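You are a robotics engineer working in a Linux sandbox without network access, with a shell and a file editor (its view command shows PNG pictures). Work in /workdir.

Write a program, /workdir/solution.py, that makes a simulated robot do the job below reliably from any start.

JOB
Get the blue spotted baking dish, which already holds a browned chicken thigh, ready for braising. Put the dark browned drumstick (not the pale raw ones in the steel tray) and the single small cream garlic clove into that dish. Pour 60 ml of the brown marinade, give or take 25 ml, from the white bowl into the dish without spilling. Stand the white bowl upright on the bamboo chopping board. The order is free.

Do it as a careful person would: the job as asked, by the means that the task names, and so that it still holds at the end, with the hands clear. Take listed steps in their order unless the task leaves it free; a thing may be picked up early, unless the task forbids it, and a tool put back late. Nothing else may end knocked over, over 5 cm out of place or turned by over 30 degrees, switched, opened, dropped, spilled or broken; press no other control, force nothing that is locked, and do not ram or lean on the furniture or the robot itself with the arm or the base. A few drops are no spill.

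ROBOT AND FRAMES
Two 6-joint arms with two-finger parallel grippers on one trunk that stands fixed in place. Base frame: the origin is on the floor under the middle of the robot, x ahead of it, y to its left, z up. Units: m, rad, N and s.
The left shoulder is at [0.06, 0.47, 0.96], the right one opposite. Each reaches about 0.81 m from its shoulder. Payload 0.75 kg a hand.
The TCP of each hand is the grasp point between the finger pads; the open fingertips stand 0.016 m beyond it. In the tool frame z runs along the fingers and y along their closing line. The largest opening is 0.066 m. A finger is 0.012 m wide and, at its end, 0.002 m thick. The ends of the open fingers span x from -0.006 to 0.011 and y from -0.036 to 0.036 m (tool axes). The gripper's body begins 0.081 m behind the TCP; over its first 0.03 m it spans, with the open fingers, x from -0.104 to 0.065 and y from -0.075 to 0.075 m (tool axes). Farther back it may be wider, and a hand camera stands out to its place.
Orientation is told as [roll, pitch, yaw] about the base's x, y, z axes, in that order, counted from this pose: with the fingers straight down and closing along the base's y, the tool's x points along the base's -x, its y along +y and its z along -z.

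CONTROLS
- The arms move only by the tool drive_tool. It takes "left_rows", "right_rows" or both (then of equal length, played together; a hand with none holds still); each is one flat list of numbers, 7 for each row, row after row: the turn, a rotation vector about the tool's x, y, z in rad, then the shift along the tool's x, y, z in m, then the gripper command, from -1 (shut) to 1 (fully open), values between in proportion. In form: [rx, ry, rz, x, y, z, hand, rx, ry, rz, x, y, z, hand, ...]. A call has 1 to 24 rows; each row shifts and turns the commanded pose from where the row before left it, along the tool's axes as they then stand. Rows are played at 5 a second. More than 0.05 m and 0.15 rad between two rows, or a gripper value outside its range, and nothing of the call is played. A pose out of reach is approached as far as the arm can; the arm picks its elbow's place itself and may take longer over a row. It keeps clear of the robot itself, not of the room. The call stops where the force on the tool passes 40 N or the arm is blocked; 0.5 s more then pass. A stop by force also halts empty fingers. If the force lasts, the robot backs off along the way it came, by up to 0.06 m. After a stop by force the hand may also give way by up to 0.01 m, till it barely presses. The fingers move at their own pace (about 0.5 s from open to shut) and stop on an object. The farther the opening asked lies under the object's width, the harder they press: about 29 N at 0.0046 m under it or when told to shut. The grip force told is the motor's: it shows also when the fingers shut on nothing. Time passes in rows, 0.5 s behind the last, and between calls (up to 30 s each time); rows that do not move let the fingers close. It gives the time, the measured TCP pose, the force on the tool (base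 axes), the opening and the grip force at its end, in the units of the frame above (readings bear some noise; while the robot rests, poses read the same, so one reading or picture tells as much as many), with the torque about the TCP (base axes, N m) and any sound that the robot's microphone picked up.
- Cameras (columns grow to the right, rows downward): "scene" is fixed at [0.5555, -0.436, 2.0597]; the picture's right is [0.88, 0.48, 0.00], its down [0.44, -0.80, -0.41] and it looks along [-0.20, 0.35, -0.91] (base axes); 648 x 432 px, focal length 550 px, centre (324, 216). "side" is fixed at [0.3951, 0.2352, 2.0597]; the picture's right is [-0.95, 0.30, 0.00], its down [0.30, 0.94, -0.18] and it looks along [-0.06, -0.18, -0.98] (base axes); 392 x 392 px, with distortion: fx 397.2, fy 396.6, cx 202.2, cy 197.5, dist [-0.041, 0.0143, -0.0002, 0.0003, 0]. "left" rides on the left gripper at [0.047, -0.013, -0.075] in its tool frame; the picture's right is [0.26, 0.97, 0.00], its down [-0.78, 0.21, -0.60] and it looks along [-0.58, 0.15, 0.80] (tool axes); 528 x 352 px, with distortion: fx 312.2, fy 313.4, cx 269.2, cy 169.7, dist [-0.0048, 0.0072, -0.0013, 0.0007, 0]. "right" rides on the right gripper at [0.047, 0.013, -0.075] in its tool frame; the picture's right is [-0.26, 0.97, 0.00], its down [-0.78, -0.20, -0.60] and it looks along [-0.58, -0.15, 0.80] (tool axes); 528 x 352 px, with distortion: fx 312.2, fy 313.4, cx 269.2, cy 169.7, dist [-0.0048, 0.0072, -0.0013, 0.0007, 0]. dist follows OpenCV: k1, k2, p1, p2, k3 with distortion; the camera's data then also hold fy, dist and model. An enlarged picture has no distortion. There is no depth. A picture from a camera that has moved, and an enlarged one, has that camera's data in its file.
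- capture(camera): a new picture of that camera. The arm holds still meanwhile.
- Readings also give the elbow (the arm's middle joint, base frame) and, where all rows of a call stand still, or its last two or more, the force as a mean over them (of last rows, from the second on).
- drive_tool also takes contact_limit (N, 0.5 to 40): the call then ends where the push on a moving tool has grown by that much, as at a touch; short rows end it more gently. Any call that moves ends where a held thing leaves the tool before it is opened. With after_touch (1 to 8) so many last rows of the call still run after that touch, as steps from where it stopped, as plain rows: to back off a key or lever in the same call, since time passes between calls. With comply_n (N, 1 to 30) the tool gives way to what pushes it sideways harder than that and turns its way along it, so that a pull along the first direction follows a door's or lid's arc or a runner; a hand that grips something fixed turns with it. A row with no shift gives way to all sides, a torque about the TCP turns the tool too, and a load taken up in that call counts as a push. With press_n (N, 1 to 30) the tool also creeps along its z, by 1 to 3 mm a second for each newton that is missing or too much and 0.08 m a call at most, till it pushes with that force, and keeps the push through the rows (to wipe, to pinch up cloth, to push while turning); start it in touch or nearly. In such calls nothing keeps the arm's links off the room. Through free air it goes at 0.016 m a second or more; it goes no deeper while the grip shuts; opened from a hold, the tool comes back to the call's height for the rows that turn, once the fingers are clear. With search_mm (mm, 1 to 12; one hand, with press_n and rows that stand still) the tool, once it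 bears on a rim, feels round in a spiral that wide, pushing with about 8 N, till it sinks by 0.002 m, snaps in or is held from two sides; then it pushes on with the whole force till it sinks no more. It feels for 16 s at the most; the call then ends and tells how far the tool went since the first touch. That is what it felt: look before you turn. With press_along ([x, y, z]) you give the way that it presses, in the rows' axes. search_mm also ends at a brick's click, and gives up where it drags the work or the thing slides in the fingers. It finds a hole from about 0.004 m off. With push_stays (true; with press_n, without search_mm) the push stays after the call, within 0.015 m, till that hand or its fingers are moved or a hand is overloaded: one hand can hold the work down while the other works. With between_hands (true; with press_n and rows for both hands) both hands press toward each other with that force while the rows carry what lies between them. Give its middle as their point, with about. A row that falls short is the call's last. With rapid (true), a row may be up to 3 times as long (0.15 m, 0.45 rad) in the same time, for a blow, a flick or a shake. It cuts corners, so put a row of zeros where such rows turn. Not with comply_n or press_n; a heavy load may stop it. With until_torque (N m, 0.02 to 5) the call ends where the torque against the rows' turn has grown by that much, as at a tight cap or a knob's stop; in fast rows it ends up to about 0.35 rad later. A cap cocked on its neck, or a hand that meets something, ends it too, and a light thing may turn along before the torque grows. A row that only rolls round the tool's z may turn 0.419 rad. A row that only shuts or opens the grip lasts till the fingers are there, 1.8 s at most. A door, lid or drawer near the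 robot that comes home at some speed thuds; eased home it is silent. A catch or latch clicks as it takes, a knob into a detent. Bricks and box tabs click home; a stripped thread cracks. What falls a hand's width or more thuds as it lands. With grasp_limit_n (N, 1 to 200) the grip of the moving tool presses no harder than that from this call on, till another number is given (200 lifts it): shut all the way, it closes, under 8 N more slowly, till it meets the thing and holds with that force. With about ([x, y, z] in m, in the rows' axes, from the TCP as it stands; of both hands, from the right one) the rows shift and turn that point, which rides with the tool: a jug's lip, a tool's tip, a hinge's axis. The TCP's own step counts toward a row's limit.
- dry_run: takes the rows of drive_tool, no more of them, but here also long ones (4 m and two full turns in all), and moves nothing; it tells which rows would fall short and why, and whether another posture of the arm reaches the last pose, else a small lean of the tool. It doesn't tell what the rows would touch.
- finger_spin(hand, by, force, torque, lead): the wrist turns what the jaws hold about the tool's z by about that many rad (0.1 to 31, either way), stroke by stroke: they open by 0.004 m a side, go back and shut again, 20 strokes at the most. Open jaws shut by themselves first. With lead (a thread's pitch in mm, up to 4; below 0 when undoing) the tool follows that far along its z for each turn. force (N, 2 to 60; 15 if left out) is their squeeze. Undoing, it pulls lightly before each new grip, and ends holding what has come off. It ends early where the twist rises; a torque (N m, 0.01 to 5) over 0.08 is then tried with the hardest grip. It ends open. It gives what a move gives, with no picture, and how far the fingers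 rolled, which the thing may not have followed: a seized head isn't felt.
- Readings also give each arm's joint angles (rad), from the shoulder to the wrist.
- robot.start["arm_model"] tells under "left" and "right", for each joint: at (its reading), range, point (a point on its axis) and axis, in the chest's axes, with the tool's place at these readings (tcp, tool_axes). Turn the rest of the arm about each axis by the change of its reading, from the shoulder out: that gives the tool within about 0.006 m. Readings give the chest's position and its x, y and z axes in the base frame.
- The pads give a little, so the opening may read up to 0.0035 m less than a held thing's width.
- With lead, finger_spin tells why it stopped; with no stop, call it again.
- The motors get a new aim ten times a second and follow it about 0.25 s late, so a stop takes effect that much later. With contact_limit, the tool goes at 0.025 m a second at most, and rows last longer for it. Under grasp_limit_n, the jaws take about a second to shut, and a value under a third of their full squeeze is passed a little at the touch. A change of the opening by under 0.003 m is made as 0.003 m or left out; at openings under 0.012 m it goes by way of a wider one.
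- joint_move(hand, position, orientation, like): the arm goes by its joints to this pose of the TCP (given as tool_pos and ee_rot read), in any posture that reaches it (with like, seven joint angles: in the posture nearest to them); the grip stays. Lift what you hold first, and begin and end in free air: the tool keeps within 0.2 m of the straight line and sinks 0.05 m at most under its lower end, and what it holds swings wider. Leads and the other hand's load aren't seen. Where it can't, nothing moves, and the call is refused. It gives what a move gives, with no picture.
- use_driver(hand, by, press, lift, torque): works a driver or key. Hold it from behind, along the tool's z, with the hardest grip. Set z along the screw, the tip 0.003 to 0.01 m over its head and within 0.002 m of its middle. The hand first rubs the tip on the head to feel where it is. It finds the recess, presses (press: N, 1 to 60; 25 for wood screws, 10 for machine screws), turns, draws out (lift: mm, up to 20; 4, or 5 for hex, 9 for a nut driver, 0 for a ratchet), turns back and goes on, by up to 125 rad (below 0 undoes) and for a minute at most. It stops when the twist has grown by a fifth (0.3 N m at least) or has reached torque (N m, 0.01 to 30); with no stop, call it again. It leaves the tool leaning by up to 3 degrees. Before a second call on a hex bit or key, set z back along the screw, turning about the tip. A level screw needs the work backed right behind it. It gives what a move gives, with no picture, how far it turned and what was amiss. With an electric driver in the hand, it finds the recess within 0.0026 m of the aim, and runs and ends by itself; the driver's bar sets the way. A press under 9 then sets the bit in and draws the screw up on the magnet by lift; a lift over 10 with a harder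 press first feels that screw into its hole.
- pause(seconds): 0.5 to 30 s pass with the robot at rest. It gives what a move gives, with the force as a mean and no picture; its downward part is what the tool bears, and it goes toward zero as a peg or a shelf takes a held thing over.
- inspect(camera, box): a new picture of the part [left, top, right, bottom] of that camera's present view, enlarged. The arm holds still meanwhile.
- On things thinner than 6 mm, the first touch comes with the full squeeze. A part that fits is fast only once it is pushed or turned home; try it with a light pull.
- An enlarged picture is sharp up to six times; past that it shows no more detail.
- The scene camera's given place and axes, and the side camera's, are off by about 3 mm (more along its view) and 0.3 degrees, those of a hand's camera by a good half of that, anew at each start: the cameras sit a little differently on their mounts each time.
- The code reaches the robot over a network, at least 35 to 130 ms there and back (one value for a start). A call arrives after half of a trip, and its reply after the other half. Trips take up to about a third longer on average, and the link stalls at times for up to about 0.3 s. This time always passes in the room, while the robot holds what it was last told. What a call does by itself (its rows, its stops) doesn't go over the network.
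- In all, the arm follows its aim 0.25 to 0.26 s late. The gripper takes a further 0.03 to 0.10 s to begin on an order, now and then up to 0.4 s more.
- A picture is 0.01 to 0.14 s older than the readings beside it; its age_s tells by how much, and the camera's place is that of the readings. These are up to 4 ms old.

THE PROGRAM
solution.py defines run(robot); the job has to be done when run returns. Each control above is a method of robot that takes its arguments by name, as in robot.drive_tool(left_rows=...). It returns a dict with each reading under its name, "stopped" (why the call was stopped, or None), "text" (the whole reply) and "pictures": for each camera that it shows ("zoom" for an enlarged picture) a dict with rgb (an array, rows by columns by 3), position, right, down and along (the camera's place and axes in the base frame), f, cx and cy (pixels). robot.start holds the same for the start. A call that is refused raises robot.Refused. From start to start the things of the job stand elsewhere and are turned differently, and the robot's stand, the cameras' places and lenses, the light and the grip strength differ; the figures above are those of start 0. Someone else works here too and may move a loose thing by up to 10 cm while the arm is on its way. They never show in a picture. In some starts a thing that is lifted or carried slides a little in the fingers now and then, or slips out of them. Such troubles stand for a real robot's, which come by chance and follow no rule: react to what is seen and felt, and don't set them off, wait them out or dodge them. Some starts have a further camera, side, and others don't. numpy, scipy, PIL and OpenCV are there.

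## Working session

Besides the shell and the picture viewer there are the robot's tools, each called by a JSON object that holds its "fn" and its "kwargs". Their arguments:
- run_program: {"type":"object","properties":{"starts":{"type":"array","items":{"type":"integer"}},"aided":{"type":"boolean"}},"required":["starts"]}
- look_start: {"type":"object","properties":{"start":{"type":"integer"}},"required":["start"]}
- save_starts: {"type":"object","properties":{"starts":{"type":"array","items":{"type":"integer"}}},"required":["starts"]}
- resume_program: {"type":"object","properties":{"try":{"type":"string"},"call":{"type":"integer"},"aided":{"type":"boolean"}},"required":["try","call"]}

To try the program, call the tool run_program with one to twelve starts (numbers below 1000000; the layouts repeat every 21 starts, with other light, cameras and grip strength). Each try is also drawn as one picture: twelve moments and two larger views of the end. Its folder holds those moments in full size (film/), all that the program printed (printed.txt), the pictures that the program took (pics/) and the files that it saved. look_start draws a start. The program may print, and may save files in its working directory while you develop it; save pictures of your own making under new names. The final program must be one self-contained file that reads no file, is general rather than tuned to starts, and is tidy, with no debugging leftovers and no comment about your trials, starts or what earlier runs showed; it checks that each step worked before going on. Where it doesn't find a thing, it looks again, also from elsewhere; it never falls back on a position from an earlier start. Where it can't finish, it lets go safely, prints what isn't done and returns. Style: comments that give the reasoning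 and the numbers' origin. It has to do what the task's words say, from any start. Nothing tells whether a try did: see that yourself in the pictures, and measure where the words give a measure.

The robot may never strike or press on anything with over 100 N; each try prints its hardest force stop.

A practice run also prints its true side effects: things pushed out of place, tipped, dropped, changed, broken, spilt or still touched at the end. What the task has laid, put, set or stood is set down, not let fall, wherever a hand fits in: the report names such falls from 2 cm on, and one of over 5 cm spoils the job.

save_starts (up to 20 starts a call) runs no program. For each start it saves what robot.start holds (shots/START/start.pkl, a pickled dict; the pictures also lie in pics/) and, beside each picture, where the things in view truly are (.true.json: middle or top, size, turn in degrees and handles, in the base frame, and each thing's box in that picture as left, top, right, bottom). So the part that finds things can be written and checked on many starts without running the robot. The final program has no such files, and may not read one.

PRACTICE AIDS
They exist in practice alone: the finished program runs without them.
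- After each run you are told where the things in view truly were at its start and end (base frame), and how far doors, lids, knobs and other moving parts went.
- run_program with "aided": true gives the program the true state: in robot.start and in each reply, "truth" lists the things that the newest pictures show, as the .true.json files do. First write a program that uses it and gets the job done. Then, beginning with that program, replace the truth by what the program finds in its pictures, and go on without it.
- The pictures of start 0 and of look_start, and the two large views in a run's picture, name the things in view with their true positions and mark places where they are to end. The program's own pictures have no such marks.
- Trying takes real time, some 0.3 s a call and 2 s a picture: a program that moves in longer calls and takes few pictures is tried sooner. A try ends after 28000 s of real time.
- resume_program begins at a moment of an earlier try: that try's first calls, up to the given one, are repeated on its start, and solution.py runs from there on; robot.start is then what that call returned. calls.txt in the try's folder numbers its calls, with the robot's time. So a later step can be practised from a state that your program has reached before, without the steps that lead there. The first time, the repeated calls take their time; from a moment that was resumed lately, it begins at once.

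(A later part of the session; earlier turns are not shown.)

```bash
cd /workdir/dev; cat parts/1_head.py parts/3_arm.py parts/dev_tail.py 2>/dev/null; cat dev_tail.py 2>/dev/null; cat exp4.py
```

```text
"""Gets the baking dish ready for braising.

The right hand sets the drumstick and the garlic clove down in the dish. The
left hand pinches the bowl's rim, pours, and stands the bowl on the board.
While one hand works, the camera of the other one watches it.

The hands truly lie some degrees off their readings. The rims of the dish and
the bowl are level circles of known size and height, so each sight of one
tells where the camera really is; joint offsets are fitted to all these sights.

Lengths are in m, angles in rad, volumes in ml. A pose is a 4 x 4 matrix.
"""
from collections import namedtuple
from itertools import product

import cv2
import numpy as np
from scipy import ndimage
from scipy.optimize import least_squares
from scipy.spatial.transform import Rotation

# Sizes of the things and heights over the floor, as measured on them.
COUNTER_Z = 0.900
BOARD_Z = 0.918
BOARD_HALF = np.array([0.230, 0.186])
DISH_FLOOR_Z = 0.925
DISH_INSIDE = 0.106                  # radius halfway up the wall
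DISH_HANDLES = 0.142                 # radius that the handles reach
MEAT_TOP_Z = 0.968                   # top of a piece of chicken in the dish
BOWL_HEIGHT = 0.068
BOWL_FOOT = 0.034                    # radius
BOWL_OUTSIDE = 0.0745                # the bowl is part of a hollow sphere
BOWL_INSIDE = 0.0703
BOWL_CENTRE = 0.0035                 # the sphere's centre over the rim
BOWL_BOTTOM = 0.0644                 # the flat inner bottom under that centre

# A rim is a ring of that radius with a rounded edge; rim_z is its crest at rest.
Vessel = namedtuple("Vessel", "name radius edge rim_z")
DISH = Vessel("dish", 0.1175, 0.004, 0.959)
BOWL = Vessel("bowl", 0.0727, 0.0017, COUNTER_Z + BOWL_HEIGHT)

# half_height: of the middle over the support; area: seen from above, in m^2;
# widths: what the gripper can read when it holds the thing across.
Food = namedtuple("Food", "name half_height area widths")
DRUMSTICK = Food("drumstick", 0.022, 48e-4, (0.025, 0.060))
GARLIC = Food("garlic clove", 0.0065, 3.6e-4, (0.005, 0.022))

POUR_ML = 60.0
POUR_TOLERANCE = 25.0

# The gripper, from its data sheet: corners of its body, then the fingertips.
FULL_OPENING = 0.066
FINGERTIP = 0.016
HAND = np.array([[x, y, z] for x in (-0.104, 0.065) for y in (-0.075, 0.075)
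                 for z in (-0.081, -0.130)]
                + [[0.0, y, FINGERTIP] for y in (-0.036, 0.036)])
# Boxes and a jug beside the board reach 1.03; a joint move may sink by 0.05.
TRAVEL_Z = 1.085

UP = np.array([0.0, 0.0, 1.0])
FINGERS_DOWN = np.diag([-1.0, 1.0, -1.0])


class Trouble(Exception):
    """A step did not work out."""


# ---------------------------------------------------------------- geometry

def unit(v):
    return np.asarray(v, float) / np.linalg.norm(v, axis=-1, keepdims=True)


def turn(vector):
    return cv2.Rodrigues(np.asarray(vector, float))[0]


def turn_vector(rotation):
    return Rotation.from_matrix(rotation).as_rotvec()


def about_y(angle):
    return turn([0, angle, 0])


def about_z(angle):
    return turn([0, 0, angle])


def angle_between(a, b):
    return np.arctan2(np.linalg.norm(np.cross(a, b)), np.dot(a, b))


def align(a, b):
    """The smallest rotation that takes direction a to direction b."""
    axis = np.cross(a, b)
    return turn(axis / (np.linalg.norm(axis) + 1e-12) * angle_between(a, b))


def heading(azimuth, elevation=0.0):
    return about_z(azimuth) @ [np.cos(elevation), 0, np.sin(elevation)]


def azimuth_of(v):
    return np.arctan2(v[1], v[0])


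def at_height(point, z):
    return np.array([point[0], point[1], z])


def apart(a, b):
    """Horizontal distance; a may be an array of points."""
    return np.linalg.norm(np.asarray(a)[..., :2] - np.asarray(b)[:2], axis=-1)


def circle(normal=UP, count=72):
    """Unit vectors all round a normal."""
    a = np.arange(count) * 2 * np.pi / count
    return np.stack([np.cos(a), np.sin(a), 0 * a], -1) @ align(UP, normal).T


def pose_of(rotation, position):
    pose = np.eye(4)
    pose[:3, :3], pose[:3, 3] = rotation, position
    return pose


def apply(pose, points):
    return np.asarray(points) @ pose[:3, :3].T + pose[:3, 3]


def shifted(pose, by):
    return pose_of(pose[:3, :3], pose[:3, 3] + by)


def turned(pose, rotation, pivot):
    return pose_of(rotation, pivot - rotation @ pivot) @ pose


def step_between(a, b):
    """Turn and shift from pose a to pose b, along a's axes."""
    step = np.linalg.inv(a) @ b
    return turn_vector(step[:3, :3]), step[:3, 3]


# ---------------------------------------------------------------- pictures

def camera_pose(data):
    u, _, v = np.linalg.svd(np.array([data["right"], data["down"], data["along"]]).T)
    return pose_of(u @ v, data["position"])


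def sample(image, pixels):
    """The image at a 2-d array of pixel positions; NaN outside it."""
    pixels = np.nan_to_num(pixels, nan=-9).astype(np.float32)
    return cv2.remap(image, pixels[..., 0], pixels[..., 1], cv2.INTER_LINEAR,
                     borderValue=(np.nan,) * 4)


class Picture:
    """A picture and its camera. A hand camera's pose follows the arm's fitted offsets."""

    def __init__(self, data, arm=None):
        self.rgb = cv2.GaussianBlur(np.asarray(data["rgb"], np.float32), (0, 0), 0.8)
        self.focal = np.array([data["f"], data.get("fy", data["f"])])
        self.centre = np.array([data["cx"], data["cy"]])
        self.distortion = data.get("dist", [0] * 5)
        self.told = camera_pose(data)
        self.arm = arm
        if arm:
            self.angles = arm.posture_for(self.told @ np.linalg.inv(arm.mount))

    @property
    def pose(self):
        if not self.arm:
            return self.told
        return self.arm.pose_at(self.angles + self.arm.offsets) @ self.arm.mount

    @property
    def eye(self):
        return self.pose[:3, 3]

    def project(self, points):
        """Pixels of base-frame points; NaN for those far outside the field of view."""
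        local = apply(np.linalg.inv(self.pose), points)
        depth = np.where(local[..., 2] > 0.5 * np.linalg.norm(local, axis=-1), local[..., 2], np.nan)
        x, y = local[..., 0] / depth, local[..., 1] / depth
        k1, k2, p1, p2, k3 = self.distortion
        r2 = x * x + y * y
        gain = 1 + r2 * (k1 + r2 * (k2 + r2 * k3))
        bent = [x * gain + 2 * p1 * x * y + p2 * (r2 + 2 * x * x),
                y * gain + 2 * p2 * x * y + p1 * (r2 + 2 * y * y)]
        return np.stack(bent, -1) * self.focal + self.centre


class TopView:
    """A picture redrawn as a map of the level plane through centre.

    Colours are logarithms of channel ratios, which shade and exposure leave alone:
    red = log(R/G) is 0.22 on the board, 0.45 on browned meat and -0.07 on the dish;
    warm = log(G/B) is 0.22 on the board, 0.3 on garlic and -0.08 on the dish.
    """

    def __init__(self, picture, centre, half, cell):
        ticks = np.arange(-round(half / cell), round(half / cell) + 1) * cell
        self.cell = cell
        self.points = centre + np.stack(np.meshgrid(ticks, ticks, [0.0], indexing="ij"), -1)[:, :, 0]
        log = np.log(sample(picture.rgb, picture.project(self.points)) + 4)
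        self.light = log[..., 1]
        self.red = log[..., 0] - log[..., 1]
        self.warm = log[..., 1] - log[..., 2]
        # The robot's own fingers are dark and colourless.
        self.seen = (self.light > 4.2) | (self.red > 0.12)
        self.wood = (self.red > 0.12) & (self.red < 0.33) & (self.warm > 0.11) & (self.light > 4.2)

    def disc(self, outer, inner=-1.0):
        ticks = np.arange(-round(outer / self.cell), round(outer / self.cell) + 1) * self.cell
        radius = np.hypot(*np.meshgrid(ticks, ticks))
        return ((radius <= outer + self.cell / 4) & (radius > inner)).astype(np.uint8)

    def mean(self, values, outer, inner=-1.0):
        """Mean over a disc or ring round each cell; what isn't seen counts as 0."""
        kernel = self.disc(outer, inner).astype(np.float32)
        values = np.where(self.seen, values, 0).astype(np.float32)
        return cv2.filter2D(values, -1, kernel / kernel.sum(), borderType=cv2.BORDER_CONSTANT)

    def tidy(self, mask, thinnest, gaps):
        """The mask without thin lines, narrow gaps and holes."""
        mask = cv2.morphologyEx(mask.astype(np.uint8), cv2.MORPH_OPEN, self.disc(thinnest / 2))
        return ndimage.binary_fill_holes(cv2.morphologyEx(mask, cv2.MORPH_CLOSE, self.disc(gaps / 2)))

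    def lookup(self, values, points):
        """A map's values at base-frame points."""
        index = (points[..., :2] - self.points[0, 0, :2]) / self.cell
        return ndimage.map_coordinates(values, np.moveaxis(index, -1, 0), order=1, mode="nearest")


# ---------------------------------------------------------------- arms

class Arm:
    """One arm. Poses are true ones; the offsets turn them into what the motors read.

    A posture holds six angles: waist, tilt of the upper arm, bend of the elbow,
    roll of the forearm, pitch of the wrist and spin of the hand.
    """

    JOINTS = [0, 1, 3, 4, 5, 6]          # the third reading belongs to no joint

    def __init__(self, robot, side):
        self.robot, self.side = robot, side
        model = robot.start["arm_model"][side]
        chest = np.array(robot.start["chest position"])
        self.shoulder, elbow, wrist = np.array(model["point"])[[1, 3, 5]] + chest
        tool = pose_of(np.array(model["tool_axes"]).T, np.array(model["tcp"]) + chest)
        self.lengths = np.linalg.norm(np.diff([self.shoulder, elbow, wrist, tool[:3, 3]], axis=0), axis=1)
        # Match the model's readings to the posture's angles, in sign and in zero.
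        posture = self.posture_for(tool)
        waist = about_z(posture[0])
        forearm = waist @ about_y(posture[1] + posture[2])
        axes = [UP, waist[:, 1], waist[:, 1], forearm[:, 2], (forearm @ about_z(posture[3]))[:, 1], tool[:3, 2]]
        self.signs = np.sign((np.array(model["axis"])[self.JOINTS] * axes).sum(1))
        self.zeros = np.array(model["at"])[self.JOINTS] - self.signs * posture
        ranges = np.array(model["range"])[self.JOINTS]
        self.limits = np.sort((ranges - self.zeros[:, None]) * self.signs[:, None], 1)

        self.offsets = np.zeros(6)
        self.trim = np.zeros(6)
        self.command = 1.0
        self.take(robot.start)
        self.aim = self.angles
        self.camera = robot.start["pictures"][side]
        self.mount = np.linalg.inv(self.pose) @ camera_pose(self.camera)

    # -- kinematics

    def joints_at(self, posture):
        """Elbow, wrist and the tool's pose."""
        upper = about_z(posture[0]) @ about_y(posture[1])
        fore = upper @ about_y(posture[2])
        hand = fore @ about_z(posture[3]) @ about_y(posture[4]) @ about_z(posture[5])
        elbow, wrist, tcp = self.shoulder + np.cumsum(
            [axes[:, 2] * length for axes, length in zip((upper, fore, hand), self.lengths)], 0)
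        return elbow, wrist, pose_of(hand, tcp)

    def pose_at(self, posture):
        return self.joints_at(posture)[2]

    def posture_for(self, pose):
        """The elbow-up posture for a pose; out of reach, the elbow comes out straight."""
        upper, fore, hand = self.lengths
        wrist = pose[:3, 3] - pose[:3, 2] * hand - self.shoulder
        bend = np.arccos(np.clip((wrist @ wrist - upper ** 2 - fore ** 2) / (2 * upper * fore), -1, 1))
        waist = azimuth_of(wrist)
        tilt = (np.arctan2(np.hypot(*wrist[:2]), wrist[2])
                - np.arctan2(fore * np.sin(bend), upper + fore * np.cos(bend)))
        rest = (about_z(waist) @ about_y(tilt + bend)).T @ pose[:3, :3]
        return np.array([waist, tilt, bend, azimuth_of(rest[:, 2]),
                         np.arccos(np.clip(rest[2, 2], -1, 1)), np.arctan2(rest[2, 1], -rest[2, 0])])

    def ease(self, pose):
        """By how many rad a pose is within what the arm does well; below 0 it isn't.

        With a nearly straight elbow the reckoned force runs up to the stop, and with
        a nearly straight wrist the forearm whirls round.
        """
        posture = self.posture_for(pose)
        to_limits = np.minimum(posture - self.limits[:, 0], self.limits[:, 1] - posture).min()
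        return min(to_limits - 0.12, posture[2] - 0.85, posture[4] - 0.35, 2.3 - abs(posture[3]))

    def drawn_in(self, pose):
        """The pose, moved toward the shoulder as far as it takes to keep the elbow well bent."""
        inward = -heading(self.posture_for(pose)[0])
        options = [shifted(pose, back * inward) for back in np.arange(0, 0.13, 0.005)]
        return next((option for option in options if self.posture_for(option)[2] > 0.85), options[-1])

    def body(self, pose):
        """Points on the forearm and the hand."""
        elbow, wrist, _ = self.joints_at(self.posture_for(pose))
        return np.vstack([np.linspace(elbow, wrist, 5), np.linspace(wrist, pose[:3, 3], 4), apply(pose, HAND)])

    # -- readings

    def take(self, reply):
        told = Rotation.from_euler("xyz", reply[self.side + "_ee_rot"]).as_matrix() @ FINGERS_DOWN
        self.angles = self.posture_for(pose_of(told, reply[self.side + "_tool_pos"]))
        self.width = reply[self.side + "_width"]

    @property
    def pose(self):
        return self.pose_at(self.angles + self.offsets)

    def lag(self, posture, ways):
        """Reading minus command after the joints have moved these ways: their sag less their friction.

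        Both are measured on the empty arm; the shoulder's grow with the wrist's distance from it.
        """
        lever = apart(self.joints_at(posture)[1], self.shoulder)
        sag = np.array([0, 0.06 * lever - 0.004, 0.0063, 0, 0.0013, 0])
        friction = np.array([0.0027, 0.008 + 0.023 * lever, 0.0077, 0.0043, 0.0046, 0.0038])
        return sag + self.trim - ways * friction

    # -- motion

    def swing(self, pose):
        """A joint move through free air, after rising clear of everything."""
        self.rise()
        wanted = self.posture_for(pose) - self.offsets
        try:
            self.move_joints(wanted)
        except self.robot.Refused:
            # A long swing strays too far from the straight line; its halves don't.
            halfway = (self.angles + wanted) / 2
            while apply(self.pose_at(halfway), HAND)[:, 2].min() < TRAVEL_Z:
                halfway[1] -= 0.05
            self.move_joints(halfway)
            self.move_joints(wanted)

    def move_joints(self, wanted):
        aim = wanted - self.lag(wanted, np.sign(wanted - self.angles))
        told = self.pose_at(aim)
        reply = self.robot.joint_move(
            hand=self.side, position=told[:3, 3].tolist(),
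            orientation=Rotation.from_matrix(told[:3, :3] @ FINGERS_DOWN).as_euler("xyz").tolist(),
            like=np.insert(self.signs * aim + self.zeros, 2, 0).tolist())
        self.take(reply)
        self.aim = aim
        self.check(reply)

    def rise(self):
        """Up to travelling height."""
        short = TRAVEL_Z - apply(self.pose, HAND)[:, 2].min()
        if short > 0.015:
            self.glide(self.drawn_in(shifted(self.pose, short * UP)))

    def check(self, reply):
        if reply["stopped"]:
            # After a stop the robot commands the pose that it measures.
            self.aim = self.angles
            raise Trouble(f"the {self.side} arm was stopped: {reply['stopped']}")

    def play(self, aims):
        """Drives through commanded postures, one row each, or more where a row would be too long."""
        rows, last = [], self.pose_at(self.aim)
        for aim in aims:
            rotation, shift = step_between(last, self.pose_at(aim))
            parts = int(max(np.linalg.norm(shift) / 0.045, np.linalg.norm(rotation) / 0.14)) + 1
            for between in np.linspace(self.aim, aim, parts + 1)[1:]:
                pose = self.pose_at(between)
                rows.append(np.r_[np.concatenate(step_between(last, pose)), self.command])
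                last = pose
            self.aim = aim
        for first in range(0, len(rows), 24):
            reply = self.robot.drive_tool(**{self.side + "_rows": np.ravel(rows[first:first + 24]).tolist()})
            self.take(reply)
            self.check(reply)

    def follow(self, poses, free=True):
        """Moves through poses, leading each joint by the lag that it has in that direction.

        What is left after a move in free air, such as a load's sag, goes into the trim.
        """
        wanted = [self.posture_for(pose) - self.offsets for pose in poses]
        if np.abs(np.diff([self.angles] + wanted, axis=0)).max() > 0.6 or min(w[2] for w in wanted) < 0.55:
            raise Trouble(f"the {self.side} arm can't follow that way")
        lag, farthest, ways, aims = self.angles - self.aim, self.angles, np.zeros(6), []
        for row, posture in enumerate(wanted):
            ahead = wanted[min(row + 2, len(wanted) - 1)]
            moves = np.abs(ahead - farthest) > 0.002
            ways = np.where(moves, np.sign(ahead - farthest), ways)
            farthest = np.where(moves, ahead, farthest)
            lag = np.where(ways == 0, lag, self.lag(posture, ways))
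            aims.append(posture - lag)
        self.play(aims)
        if free:
            self.trim += 0.4 * np.clip(self.angles - wanted[-1], -0.01, 0.01) * (ways != 0)

    def glide(self, pose, speed=0.1, rate=0.4, pivot=np.zeros(3), free=True):
        """Takes the tool point pivot along a straight line, with a soft start and end."""
        start = self.pose
        rotation = turn_vector(pose[:3, :3] @ start[:3, :3].T)
        first, last = apply(start, pivot), apply(pose, pivot)
        seconds = max(np.linalg.norm(last - first) / speed, np.linalg.norm(rotation) / rate)
        # Five rows a second; 22 leave room for split rows in a single call.
        t = np.linspace(0, 1, int(np.clip(5 * seconds + 1, 2, 22)) + 1)[1:]
        self.follow([shifted(turned(start, turn(rotation * s), first), (last - first) * s)
                     for s in t * t * (3 - 2 * t)], free)

    def reach(self, pose, within=0.002, **pace):
        """Glides to a pose and corrects what friction has left; that is never as much as 0.012 m."""
        for _ in range(3):
            self.glide(pose, **pace)
            rotation, shift = map(np.linalg.norm, step_between(self.pose, pose))
            if shift > 0.012:
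                raise Trouble(f"something is in the {self.side} hand's way")
            if shift < within and rotation < 10 * within:
                return

    def grip(self, opening):
        """Opens or shuts the fingers; three rows cover their delay and their travel."""
        self.command = float(np.clip(2 * opening / FULL_OPENING - 1, -1, 1))
        self.play([self.aim] * 3)

    def wait(self, seconds):
        self.take(self.robot.pause(seconds=seconds))

    # -- the hand camera

    def view_pose(self, target, eye, roll):
        """The pose that shows target from eye in the gap between the open fingers."""
        gap = unit([-0.077 if self.side == "left" else 0.077, 0.12, 1])
        sight = unit(target - eye)
        rotation = turn(sight * roll) @ align(FINGERS_DOWN @ self.mount[:3, :3] @ gap, sight) @ FINGERS_DOWN
        return pose_of(rotation, eye - rotation @ self.mount[:3, 3])

    def picture(self, target=None, half=None):
        """A new picture; enlarged to half m round target, if that is given and in view."""
        if target is not None:
            camera = Picture(self.camera, self)
            camera.angles = self.angles
            middle = camera.project(target)
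            radius = half * camera.focal[0] / np.linalg.norm(target - camera.eye)
            size = camera.rgb.shape[1::-1]
            if np.all((middle > 20) & (middle < np.array(size) - 20)):
                box = np.r_[np.maximum(middle - radius, 0), np.minimum(middle + radius, size)]
                reply = self.robot.inspect(camera=self.side, box=box.astype(int).tolist())
                return Picture(reply["pictures"]["zoom"], self)
        return Picture(self.robot.capture(camera=self.side)["pictures"][self.side], self)


# ======== development only
import sys as _sys, pickle as _pickle, time as _time, traceback as _tb
np.set_printoptions(precision=4, suppress=True, linewidth=200)
_run = run
class _Spy:
    def __init__(s, robot):
        s._r = robot; s.start = robot.start; s.Refused = robot.Refused; s.log = []; s.t = 0; s.old = []
        if globals().get('RESUME'):
            s.start, rec = _pickle.load(open(f'/workdir/runs/{RESUME[0]}/rec.pkl', 'rb')); s.old = rec[:RESUME[1]]
    def __getattr__(s, name):
        f = getattr(s._r, name)
        def call(**k):
            if len(s.log) < len(s.old):
                n, _, r = s.old[len(s.log)]; assert n == name, (len(s.log), n, name); s.log.append((name, k, r))
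                if isinstance(r, str): raise s.Refused(r)
                return r
            try: r = f(**k)
            except s._r.Refused as e:
                s.log.append((name, k, str(e))); print('   REFUSED', name, e); raise
            s.log.append((name, k, r)); s.t = r.get('time', s.t)
            if r.get('stopped'): print('   STOPPED', len(s.log), r['stopped'], r.get('left_contact_force'), r.get('right_contact_force'))
            elif 'sound' in r.get('text', '') or 'heard' in r.get('text', ''): print('   SOUND', len(s.log), [l for l in r['text'].split('\n') if 'sound' in l or 'heard' in l])
            return r
        return call
_note = Kitchen.note
def _note2(self, picture, vessel, rim):
    _note(self, picture, vessel, rim); p, _, c, n, _ = self.sightings[-1]
    print(f'   #{len(getattr(self.robot,"log",[]))} sight {picture.arm.side} {vessel.name} q{rim.quality:.2f} raw', rim.centre, np.degrees(rim.normal[:2]).round(1), 'fit', apply(p.pose, c), np.degrees(p.pose[:2, :3] @ n).round(1), 'off', np.degrees(picture.arm.offsets).round(1))
Kitchen.note = _note2
def run(robot):
    out = _sys.stdout; _sys.stdout = open('log.txt', 'w', buffering=1); spy = _Spy(robot); t0 = _time.process_time()
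    try: _run(spy)
    except BaseException: _tb.print_exc(file=_sys.stdout); print('CRASH', file=out)
    finally:
        print('calls', len(spy.log), 'time', spy.t, 'cpu', _time.process_time() - t0)
        _pickle.dump((dict(spy.start), [(n, k, r if isinstance(r, str) else dict(r)) for n, k, r in spy.log]), open('rec.pkl', 'wb')); _sys.stdout = out

RESUME=('018_start109',87)
_bring=Bowl.bring_to
def _b(self,pose,within=.006,speed=.08):
    if pose[2,3]<1.02: return _bring(self,pose,within,speed)
    O=self.level()
    for dz in np.arange(.006,.085,.006):
        self.arm.glide(self.tool_for(shifted(O,dz*UP)) if 0 else shifted(T0.setdefault(0,self.arm.pose),dz*UP),.05)
        self.look(); print('      t',self.kitchen.robot.t,'depth %.1f'%(-1e3*apply(np.linalg.inv(self.in_hand),FINGERTIP*UP)[2]),self.kitchen.robot.log[-2][2].get('left_finger_force'))
    raise SystemExit
T0={}
Bowl.bring_to=_b
```

```bash
cd /workdir/dev; cat parts/2_vision.py
```

```text
# ---------------------------------------------------------------- dish, bowl and board

def rim_guesses(picture, vessel, centre, half, count=3):
    """The likeliest places of a vessel's rim within half of centre."""
    view = TopView(picture, centre, half + 0.1, 0.005)
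    if vessel is DISH:
        # Bluish inside the rim, and less so all round it.
        blue = np.clip(-(view.red + view.warm), -0.2, 0.12)
        inside = view.mean(blue, 0.12, 0.085)
        score = np.minimum(inside - view.mean(blue, 0.155, 0.125), 3 * inside + 0.05)
    else:
        # A light, colourless ring, with brown some 0.04 m further down.
        lower = TopView(picture, centre - 0.04 * UP, half + 0.1, 0.005)
        white = (np.abs(view.red) < 0.12) & (view.light > 4.3)
        brown = (lower.red > 0.1) & (lower.light < 4.7)
        score = lower.mean(brown, 0.055) * view.mean(white, 0.085, 0.065) ** 3
    guesses = []
    for _ in range(count):
        guesses.append(view.points[np.unravel_index(score.argmax(), score.shape)])
        score[apart(view.points, guesses[-1]) < 0.04] = -1
    return guesses


def rim_outline(vessel, eye, centre, normal):
    """Points of a vessel's outline, and at each the way from its white to the darker side."""
    radial = circle(normal, 120)
    core = centre + vessel.radius * radial - vessel.edge * normal
    sight = unit(core - eye)
    outward = unit(np.cross(np.cross(normal, radial), sight)) * np.sign(sight @ normal)[:, None]
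    if vessel is DISH:
        return core + vessel.edge * outward, outward
    # The bowl's near rim blends into its outer wall, so there the inner edge
    # is taken, and the sphere's own outline below it.
    outward[(sight * (radial - 0.08 * normal)).sum(1) < 0] *= -1
    middle = centre + BOWL_CENTRE * normal
    sine = BOWL_OUTSIDE / np.linalg.norm(middle - eye)
    grazing = circle(unit(middle - eye), 120) * np.sqrt(1 - sine ** 2) - unit(middle - eye) * sine
    wall = middle + BOWL_OUTSIDE * grazing
    below = (centre - wall) @ normal
    shown = (below > 0.003) & (below < 0.04)
    return (np.vstack([core + vessel.edge * outward, wall[shown]]),
            np.vstack([outward, grazing[shown]]))


def edge_offsets(image, pixels, across, reach):
    """Where the image darkens most along each pixel's direction, and by how much."""
    steps = np.arange(-reach - 1, reach + 1.01, 0.5)
    profile = sample(image, pixels[:, None] + steps[:, None] * across[:, None])
    drop = np.nan_to_num(profile[:, :-4] - profile[:, 4:])
    # An edge counts only if its lighter side can be the white of the vessel.
    drop[profile[:, :-4] < np.percentile(np.nan_to_num(profile), 90) - 0.9] = 0
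    steps = steps[2:-2]
    merit = np.sqrt(np.maximum(drop, 0)) * np.exp(-0.5 * (steps / reach) ** 2)
    best = np.clip(merit.argmax(1), 1, len(steps) - 2)
    before, peak, after = (drop[np.arange(len(drop)), best + k] for k in (-1, 0, 1))
    between = np.clip((before - after) / (2 * (before - 2 * peak + after) - 1e-9), -1, 1)
    return steps[best] + 0.5 * between, peak


Rim = namedtuple("Rim", "centre normal quality")


def fit_rim(picture, vessel, centre, normal=UP):
    """Pulls a rim's pose onto the picture's edges; quality is the share of outline that fits."""
    whiteness = np.log(picture.rgb.min(-1) + 25)
    guessed = normal
    # The guess holds weakly: 0.03 m and 0.1 rad.
    prior = np.diag(np.array([0.03] * 3 + [0.1] * 2) ** -2.0)
    for reach in (0.014, 0.010, 0.007, 0.004, 0.0025, 0.0015, 0.0015):
        points, outward = rim_outline(vessel, picture.eye, centre, normal)
        pixels = picture.project(points)
        across = picture.project(points + 1e-3 * outward) - pixels
        if not np.isfinite(across).all():
            return Rim(centre, normal, 0.0)
        scale = np.median(np.linalg.norm(across, axis=1)) * 1e3
        across, reach = unit(across), max(3.0, reach * scale)
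        offsets, contrast = edge_offsets(whiteness, pixels, across, reach)
        axes = align(UP, normal).T[:2]
        moves = list(np.eye(3)) + [np.cross(axis, points - centre) for axis in axes]
        jacobian = np.stack([((picture.project(points + 1e-5 * move) - pixels) * across).sum(1) / 1e-5
                             for move in moves], -1)
        drift = np.r_[0, 0, 0, axes @ np.cross(guessed, normal)]
        noise, change = max(0.5, reach / 6), np.zeros(5)
        for lenience in np.maximum(1, 3 - 0.4 * np.arange(12)):
            misfit = (jacobian @ change - offsets) / (noise * lenience)
            weight = np.clip(contrast / 0.08, 0, 1) / (2 * noise * (1 + misfit ** 2)) ** 2
            change = np.linalg.solve(jacobian.T @ (jacobian * weight[:, None]) + prior,
                                     jacobian.T @ (weight * offsets) - prior @ drift)
        centre, normal = centre + change[:3], turn(change[3:] @ axes) @ normal
    fits = (np.abs(jacobian @ change - offsets) < max(1.0, 0.0006 * scale)) & (contrast > 0.03)
    return Rim(centre, normal, fits.mean())


def find_rim(picture, vessel, centre, normal=UP, half=0.15):
    """The vessel's rim at or within half of centre, or None.

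    A true rim in full view fits along 0.75 of its outline or more, a chance one along 0.4.
    """
    def merit(rim):
        likely = abs(rim.centre[2] - centre[2]) < 0.05 and angle_between(rim.normal, normal) < 0.6
        return rim.quality * likely

    best = fit_rim(picture, vessel, centre, normal)
    if merit(best) < 0.6:
        others = [fit_rim(picture, vessel, guess, normal)
                  for guess in rim_guesses(picture, vessel, centre, half)]
        best = max([best] + others, key=merit)
    # A fit may have caught another edge on one side; a nudge sets it free.
    for shift, tilt in np.random.default_rng(0).normal(size=(30, 2, 3)):
        if merit(best) > 0.75 or merit(best) == 0:
            break
        nudged = fit_rim(picture, vessel, best.centre + 0.012 * shift, turn(0.12 * tilt) @ best.normal)
        best = max(best, nudged, key=merit)
    # Where it is expected, a rim may be half hidden.
    return best if merit(best) > (0.52 if np.linalg.norm(best.centre - centre) < 0.04 else 0.7) else None


def is_the_one(picture, vessel, rim):
    """Pots and lids are round too; but the bowl holds marinade, and the dish stands on wood."""
    if vessel is BOWL:
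        return measure_volume(picture, rim) is not None
    view = TopView(picture, rim.centre, 0.16, 0.004)
    return view.wood[view.disc(0.16, 0.125) > 0].mean() > 0.15


def fit_board(pictures, dish):
    """The board's pose (x along its length), and those of its corners that no picture shows.

    It is the rectangle of the board's size with most wood inside its outline and least outside.
    """
    views = [TopView(picture, at_height(dish, BOARD_Z), 0.45, 0.003) for picture in pictures]
    view = views[0]
    votes = sum(np.where(v.wood, 1.0, -1.0) * (v.seen & (v.red < 0.33)) for v in views)
    votes = np.clip(votes, -1, 1) * (apart(view.points, dish) > DISH_HANDLES)
    along = np.linspace(-1, 1, 31)[:, None]
    border = np.vstack([np.hstack([along, 0 * along + side])[:, ::order]
                        for side in (-1, 1) for order in (1, -1)])

    def best_of(middle, yaws, shifts, band):
        smooth = ndimage.gaussian_filter(votes, band / 2 / view.cell)
        middles = middle + np.stack(np.meshgrid(shifts, shifts), -1).reshape(-1, 1, 2)
        options = []
        for yaw in yaws:
            inside, outside = (view.lookup(smooth, middles + (border * (BOARD_HALF + grow))
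                                           @ about_z(yaw)[:2, :2].T).mean(1) for grow in (-band, band))
            score = inside - outside
            options.append((score.max(), yaw, middles[score.argmax(), 0]))
        return max(options, key=lambda option: option[0])

    _, yaw, middle = best_of(dish[:2], np.arange(0, np.pi, 0.08), np.arange(-0.14, 0.141, 0.014), 0.02)
    score, yaw, middle = best_of(middle, yaw + np.arange(-0.06, 0.061, 0.01),
                                 np.arange(-0.02, 0.021, 0.002), 0.006)
    # An outline seen all round would score 2.
    if score < 0.3:
        raise Trouble("the board's outline is not to be seen")
    board = pose_of(about_z(yaw), at_height(middle, BOARD_Z))
    corners = apply(board, [np.r_[BOARD_HALF * [x, y], 0] for x in (-1, 1) for y in (-1, 1)])
    seen = ndimage.uniform_filter(np.any([v.seen for v in views], 0) * 1.0, 20)
    return board, corners[view.lookup(seen, corners) < 0.5]


def board_margin(board, points):
    """How far points lie inside the board's short edges and inside its long edges."""
    return BOARD_HALF - np.abs(apply(np.linalg.inv(board), points)[..., :2])


# ---------------------------------------------------------------- food

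# grasp: where the TCP takes it; axis: its length, level; outline: points of its edge;
# vivid: its colour alone tells it from the other things in the kitchen.
Piece = namedtuple("Piece", "grasp axis outline vivid")


def food_colour(view, food):
    """How much a top view has of the food's colour, and the least that counts.

    Browned meat is redder than the board by 0.22 on the whole (raw meat by 0.16).
    Garlic is yellower by 0.2 than the board, the counter and the dish alike.
    """
    if food is DRUMSTICK:
        return view.red - (np.median(view.red[view.wood]) if view.wood.sum() > 200 else 0.21), 0.1
    yellow = view.warm - view.red
    usual = np.median(yellow[view.seen]) if view.seen.any() else 0.0
    return np.where((view.warm > 0.08) & (view.light > 4.2), yellow - usual, 0), 0.085


def drumstick_grasp(points, axis, thickness):
    """Where to hold a drumstick, and the direction of the meat there, away from the bone.

    Far from its centre of mass it swings round between the pads; but that centre lies on the
    taper, where they would squeeze it out. The taper ends 0.016 m further on.
    """
    centre = np.average(points, 0, np.sqrt(thickness))
    axis = axis * np.sign((centre - points.mean(0)) @ axis)
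    across = np.cross(UP, axis)
    along, aside = (points - centre) @ axis - 0.016, (points - centre) @ across
    near = np.abs(along) < 0.015
    slope, beside = np.polyfit(along[near], aside[near], 1)
    return centre + 0.016 * axis + beside * across, unit(axis + slope * across)


def find_pieces(picture, food, centre, half):
    """All blobs of a food's colour and size round centre, at centre's height."""
    view = TopView(picture, centre, half, 0.001 if half < 0.2 else 0.0015)
    colour, least = food_colour(view, food)
    labels, count = ndimage.label(view.tidy(colour > least, 0.006, food.half_height / 2))
    areas = np.bincount(labels.ravel()) * view.cell ** 2
    # A slanted look smears a lump out over the plane.
    smear = 1 / max(0.4, unit(picture.eye - centre)[2])
    pieces = []
    for label in range(1, count + 1):
        if not 0.45 * food.area < areas[label] < 1.7 * food.area * smear:
            continue
        blob = labels == label
        points = view.points[blob]
        middle = points.mean(0)
        axis = np.r_[np.linalg.eigh(np.cov(points[:, :2].T))[1][:, 1], 0]
        if food is DRUMSTICK:
            middle, axis = drumstick_grasp(points, axis, ndimage.distance_transform_edt(blob)[blob])
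        edge = view.points[blob & ~ndimage.binary_erosion(blob)]
        vivid = np.nanmedian(colour[blob]) > 1.85 * least and np.nanmedian(view.warm[blob]) > 0.17
        pieces.append(Piece(middle, axis, edge[::max(1, len(edge) // 60)], vivid))
    return pieces


def room_in_dish(picture, dish):
    """A top view of the dish, and each cell's distance to the wall or the nearest meat."""
    view = TopView(picture, at_height(dish, (DISH_FLOOR_Z + MEAT_TOP_Z) / 2), 0.2, 0.002)
    inside = apart(view.points, dish) < DISH_INSIDE
    free = inside & ~view.tidy(inside & (view.red > 0.15), 0.005, 0.010)
    return view, (ndimage.distance_transform_edt(free) - ndimage.distance_transform_edt(~free)) * view.cell


# ---------------------------------------------------------------- marinade

def held_volume(depth, tilt):
    """What the bowl holds up to a level that lies depth under its sphere's centre."""
    def cap(below):
        height = max(BOWL_INSIDE - below, 0.0)
        return np.pi * height ** 2 * (BOWL_INSIDE - height / 3) * 1e6

    # The flat bottom takes a small cap away, as far as the liquid covers it.
    wet, flat = np.arccos(np.minimum(np.array([depth, BOWL_BOTTOM]) / BOWL_INSIDE, 1))
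    return max(cap(depth) - cap(BOWL_BOTTOM) * np.clip(0.5 + (wet - tilt) / (2 * flat), 0, 1), 0.0)


def lip_depth(tilt):
    """How far the lip's crest lies under the sphere's centre."""
    return BOWL.radius * np.sin(tilt) + (BOWL_CENTRE + BOWL.edge) * np.cos(tilt) - BOWL.edge


def brimming_tilt(volume):
    """The tilt at which that volume stands level with the lip."""
    tilts = np.arange(0, 1.25, 0.005)
    return tilts[np.argmin([abs(held_volume(lip_depth(tilt), tilt) - volume) for tilt in tilts])]


def measure_volume(picture, rim):
    """The marinade's volume, from where its edge lies on the inner wall; None if that is unclear."""
    # The wall at each depth under the sphere's centre, all round: the sphere or its flat bottom.
    depths = np.arange(0.020, 0.0685, 0.00025)
    around = circle(count=90)
    to_bottom = (BOWL_BOTTOM - depths * rim.normal[2]) / np.maximum(-around @ rim.normal, 1e-6)[:, None]
    radii = np.clip(to_bottom, 0, np.sqrt(BOWL_INSIDE ** 2 - depths ** 2))
    wall = rim.centre + BOWL_CENTRE * rim.normal + radii[..., None] * around[:, None] - depths[:, None] * UP
    # It is seen only through the opening.
    sight = wall - picture.eye
    reach = ((rim.centre - picture.eye) @ rim.normal) / (sight @ rim.normal)
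    through = np.linalg.norm(picture.eye + sight * reach[..., None] - rim.centre, axis=-1)
    shown = (reach < 1) & (through < BOWL_INSIDE - 0.003)
    if not shown.any():
        return None
    colours = sample(picture.rgb, picture.project(wall))
    colours[~shown] = np.nan
    colours /= np.percentile(np.nan_to_num(colours[shown]), 92, axis=0) + 1
    green = colours[..., 1]
    brown = (colours[..., 0] > 1.1 * green) & (green < 0.5)
    # Stains lie above the edge too: the edge is where pale above best parts from brown below.
    parting = (np.cumsum(green > 0.5, 1) + np.cumsum(brown[:, ::-1], 1)[:, ::-1]).argmax(1)
    drop = np.nan_to_num(green[:, :-8] - green[:, 8:]) * brown[:, 8:]
    drop *= np.abs(np.arange(4, len(depths) - 4) - parting[:, None]) < 10
    clear = drop.max(1) > 0.15
    if clear.sum() < 20:
        return None
    weight = np.maximum(drop - 0.5 * drop.max(1, keepdims=True), 0)[clear]
    edge = (weight * depths[4:-4]).sum(1) / weight.sum(1)
    # The camera's small errors show as a slope of the level, of about 1 mm across the bowl.
    level = least_squares(lambda x: np.r_[x[0] + around[clear, :2] @ x[1:] - edge, x[1:]] * 1e3,
                          [np.median(edge), 0, 0], loss="cauchy", x_scale=1e-3).x[0]
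    return held_volume(level, angle_between(rim.normal, UP))
```

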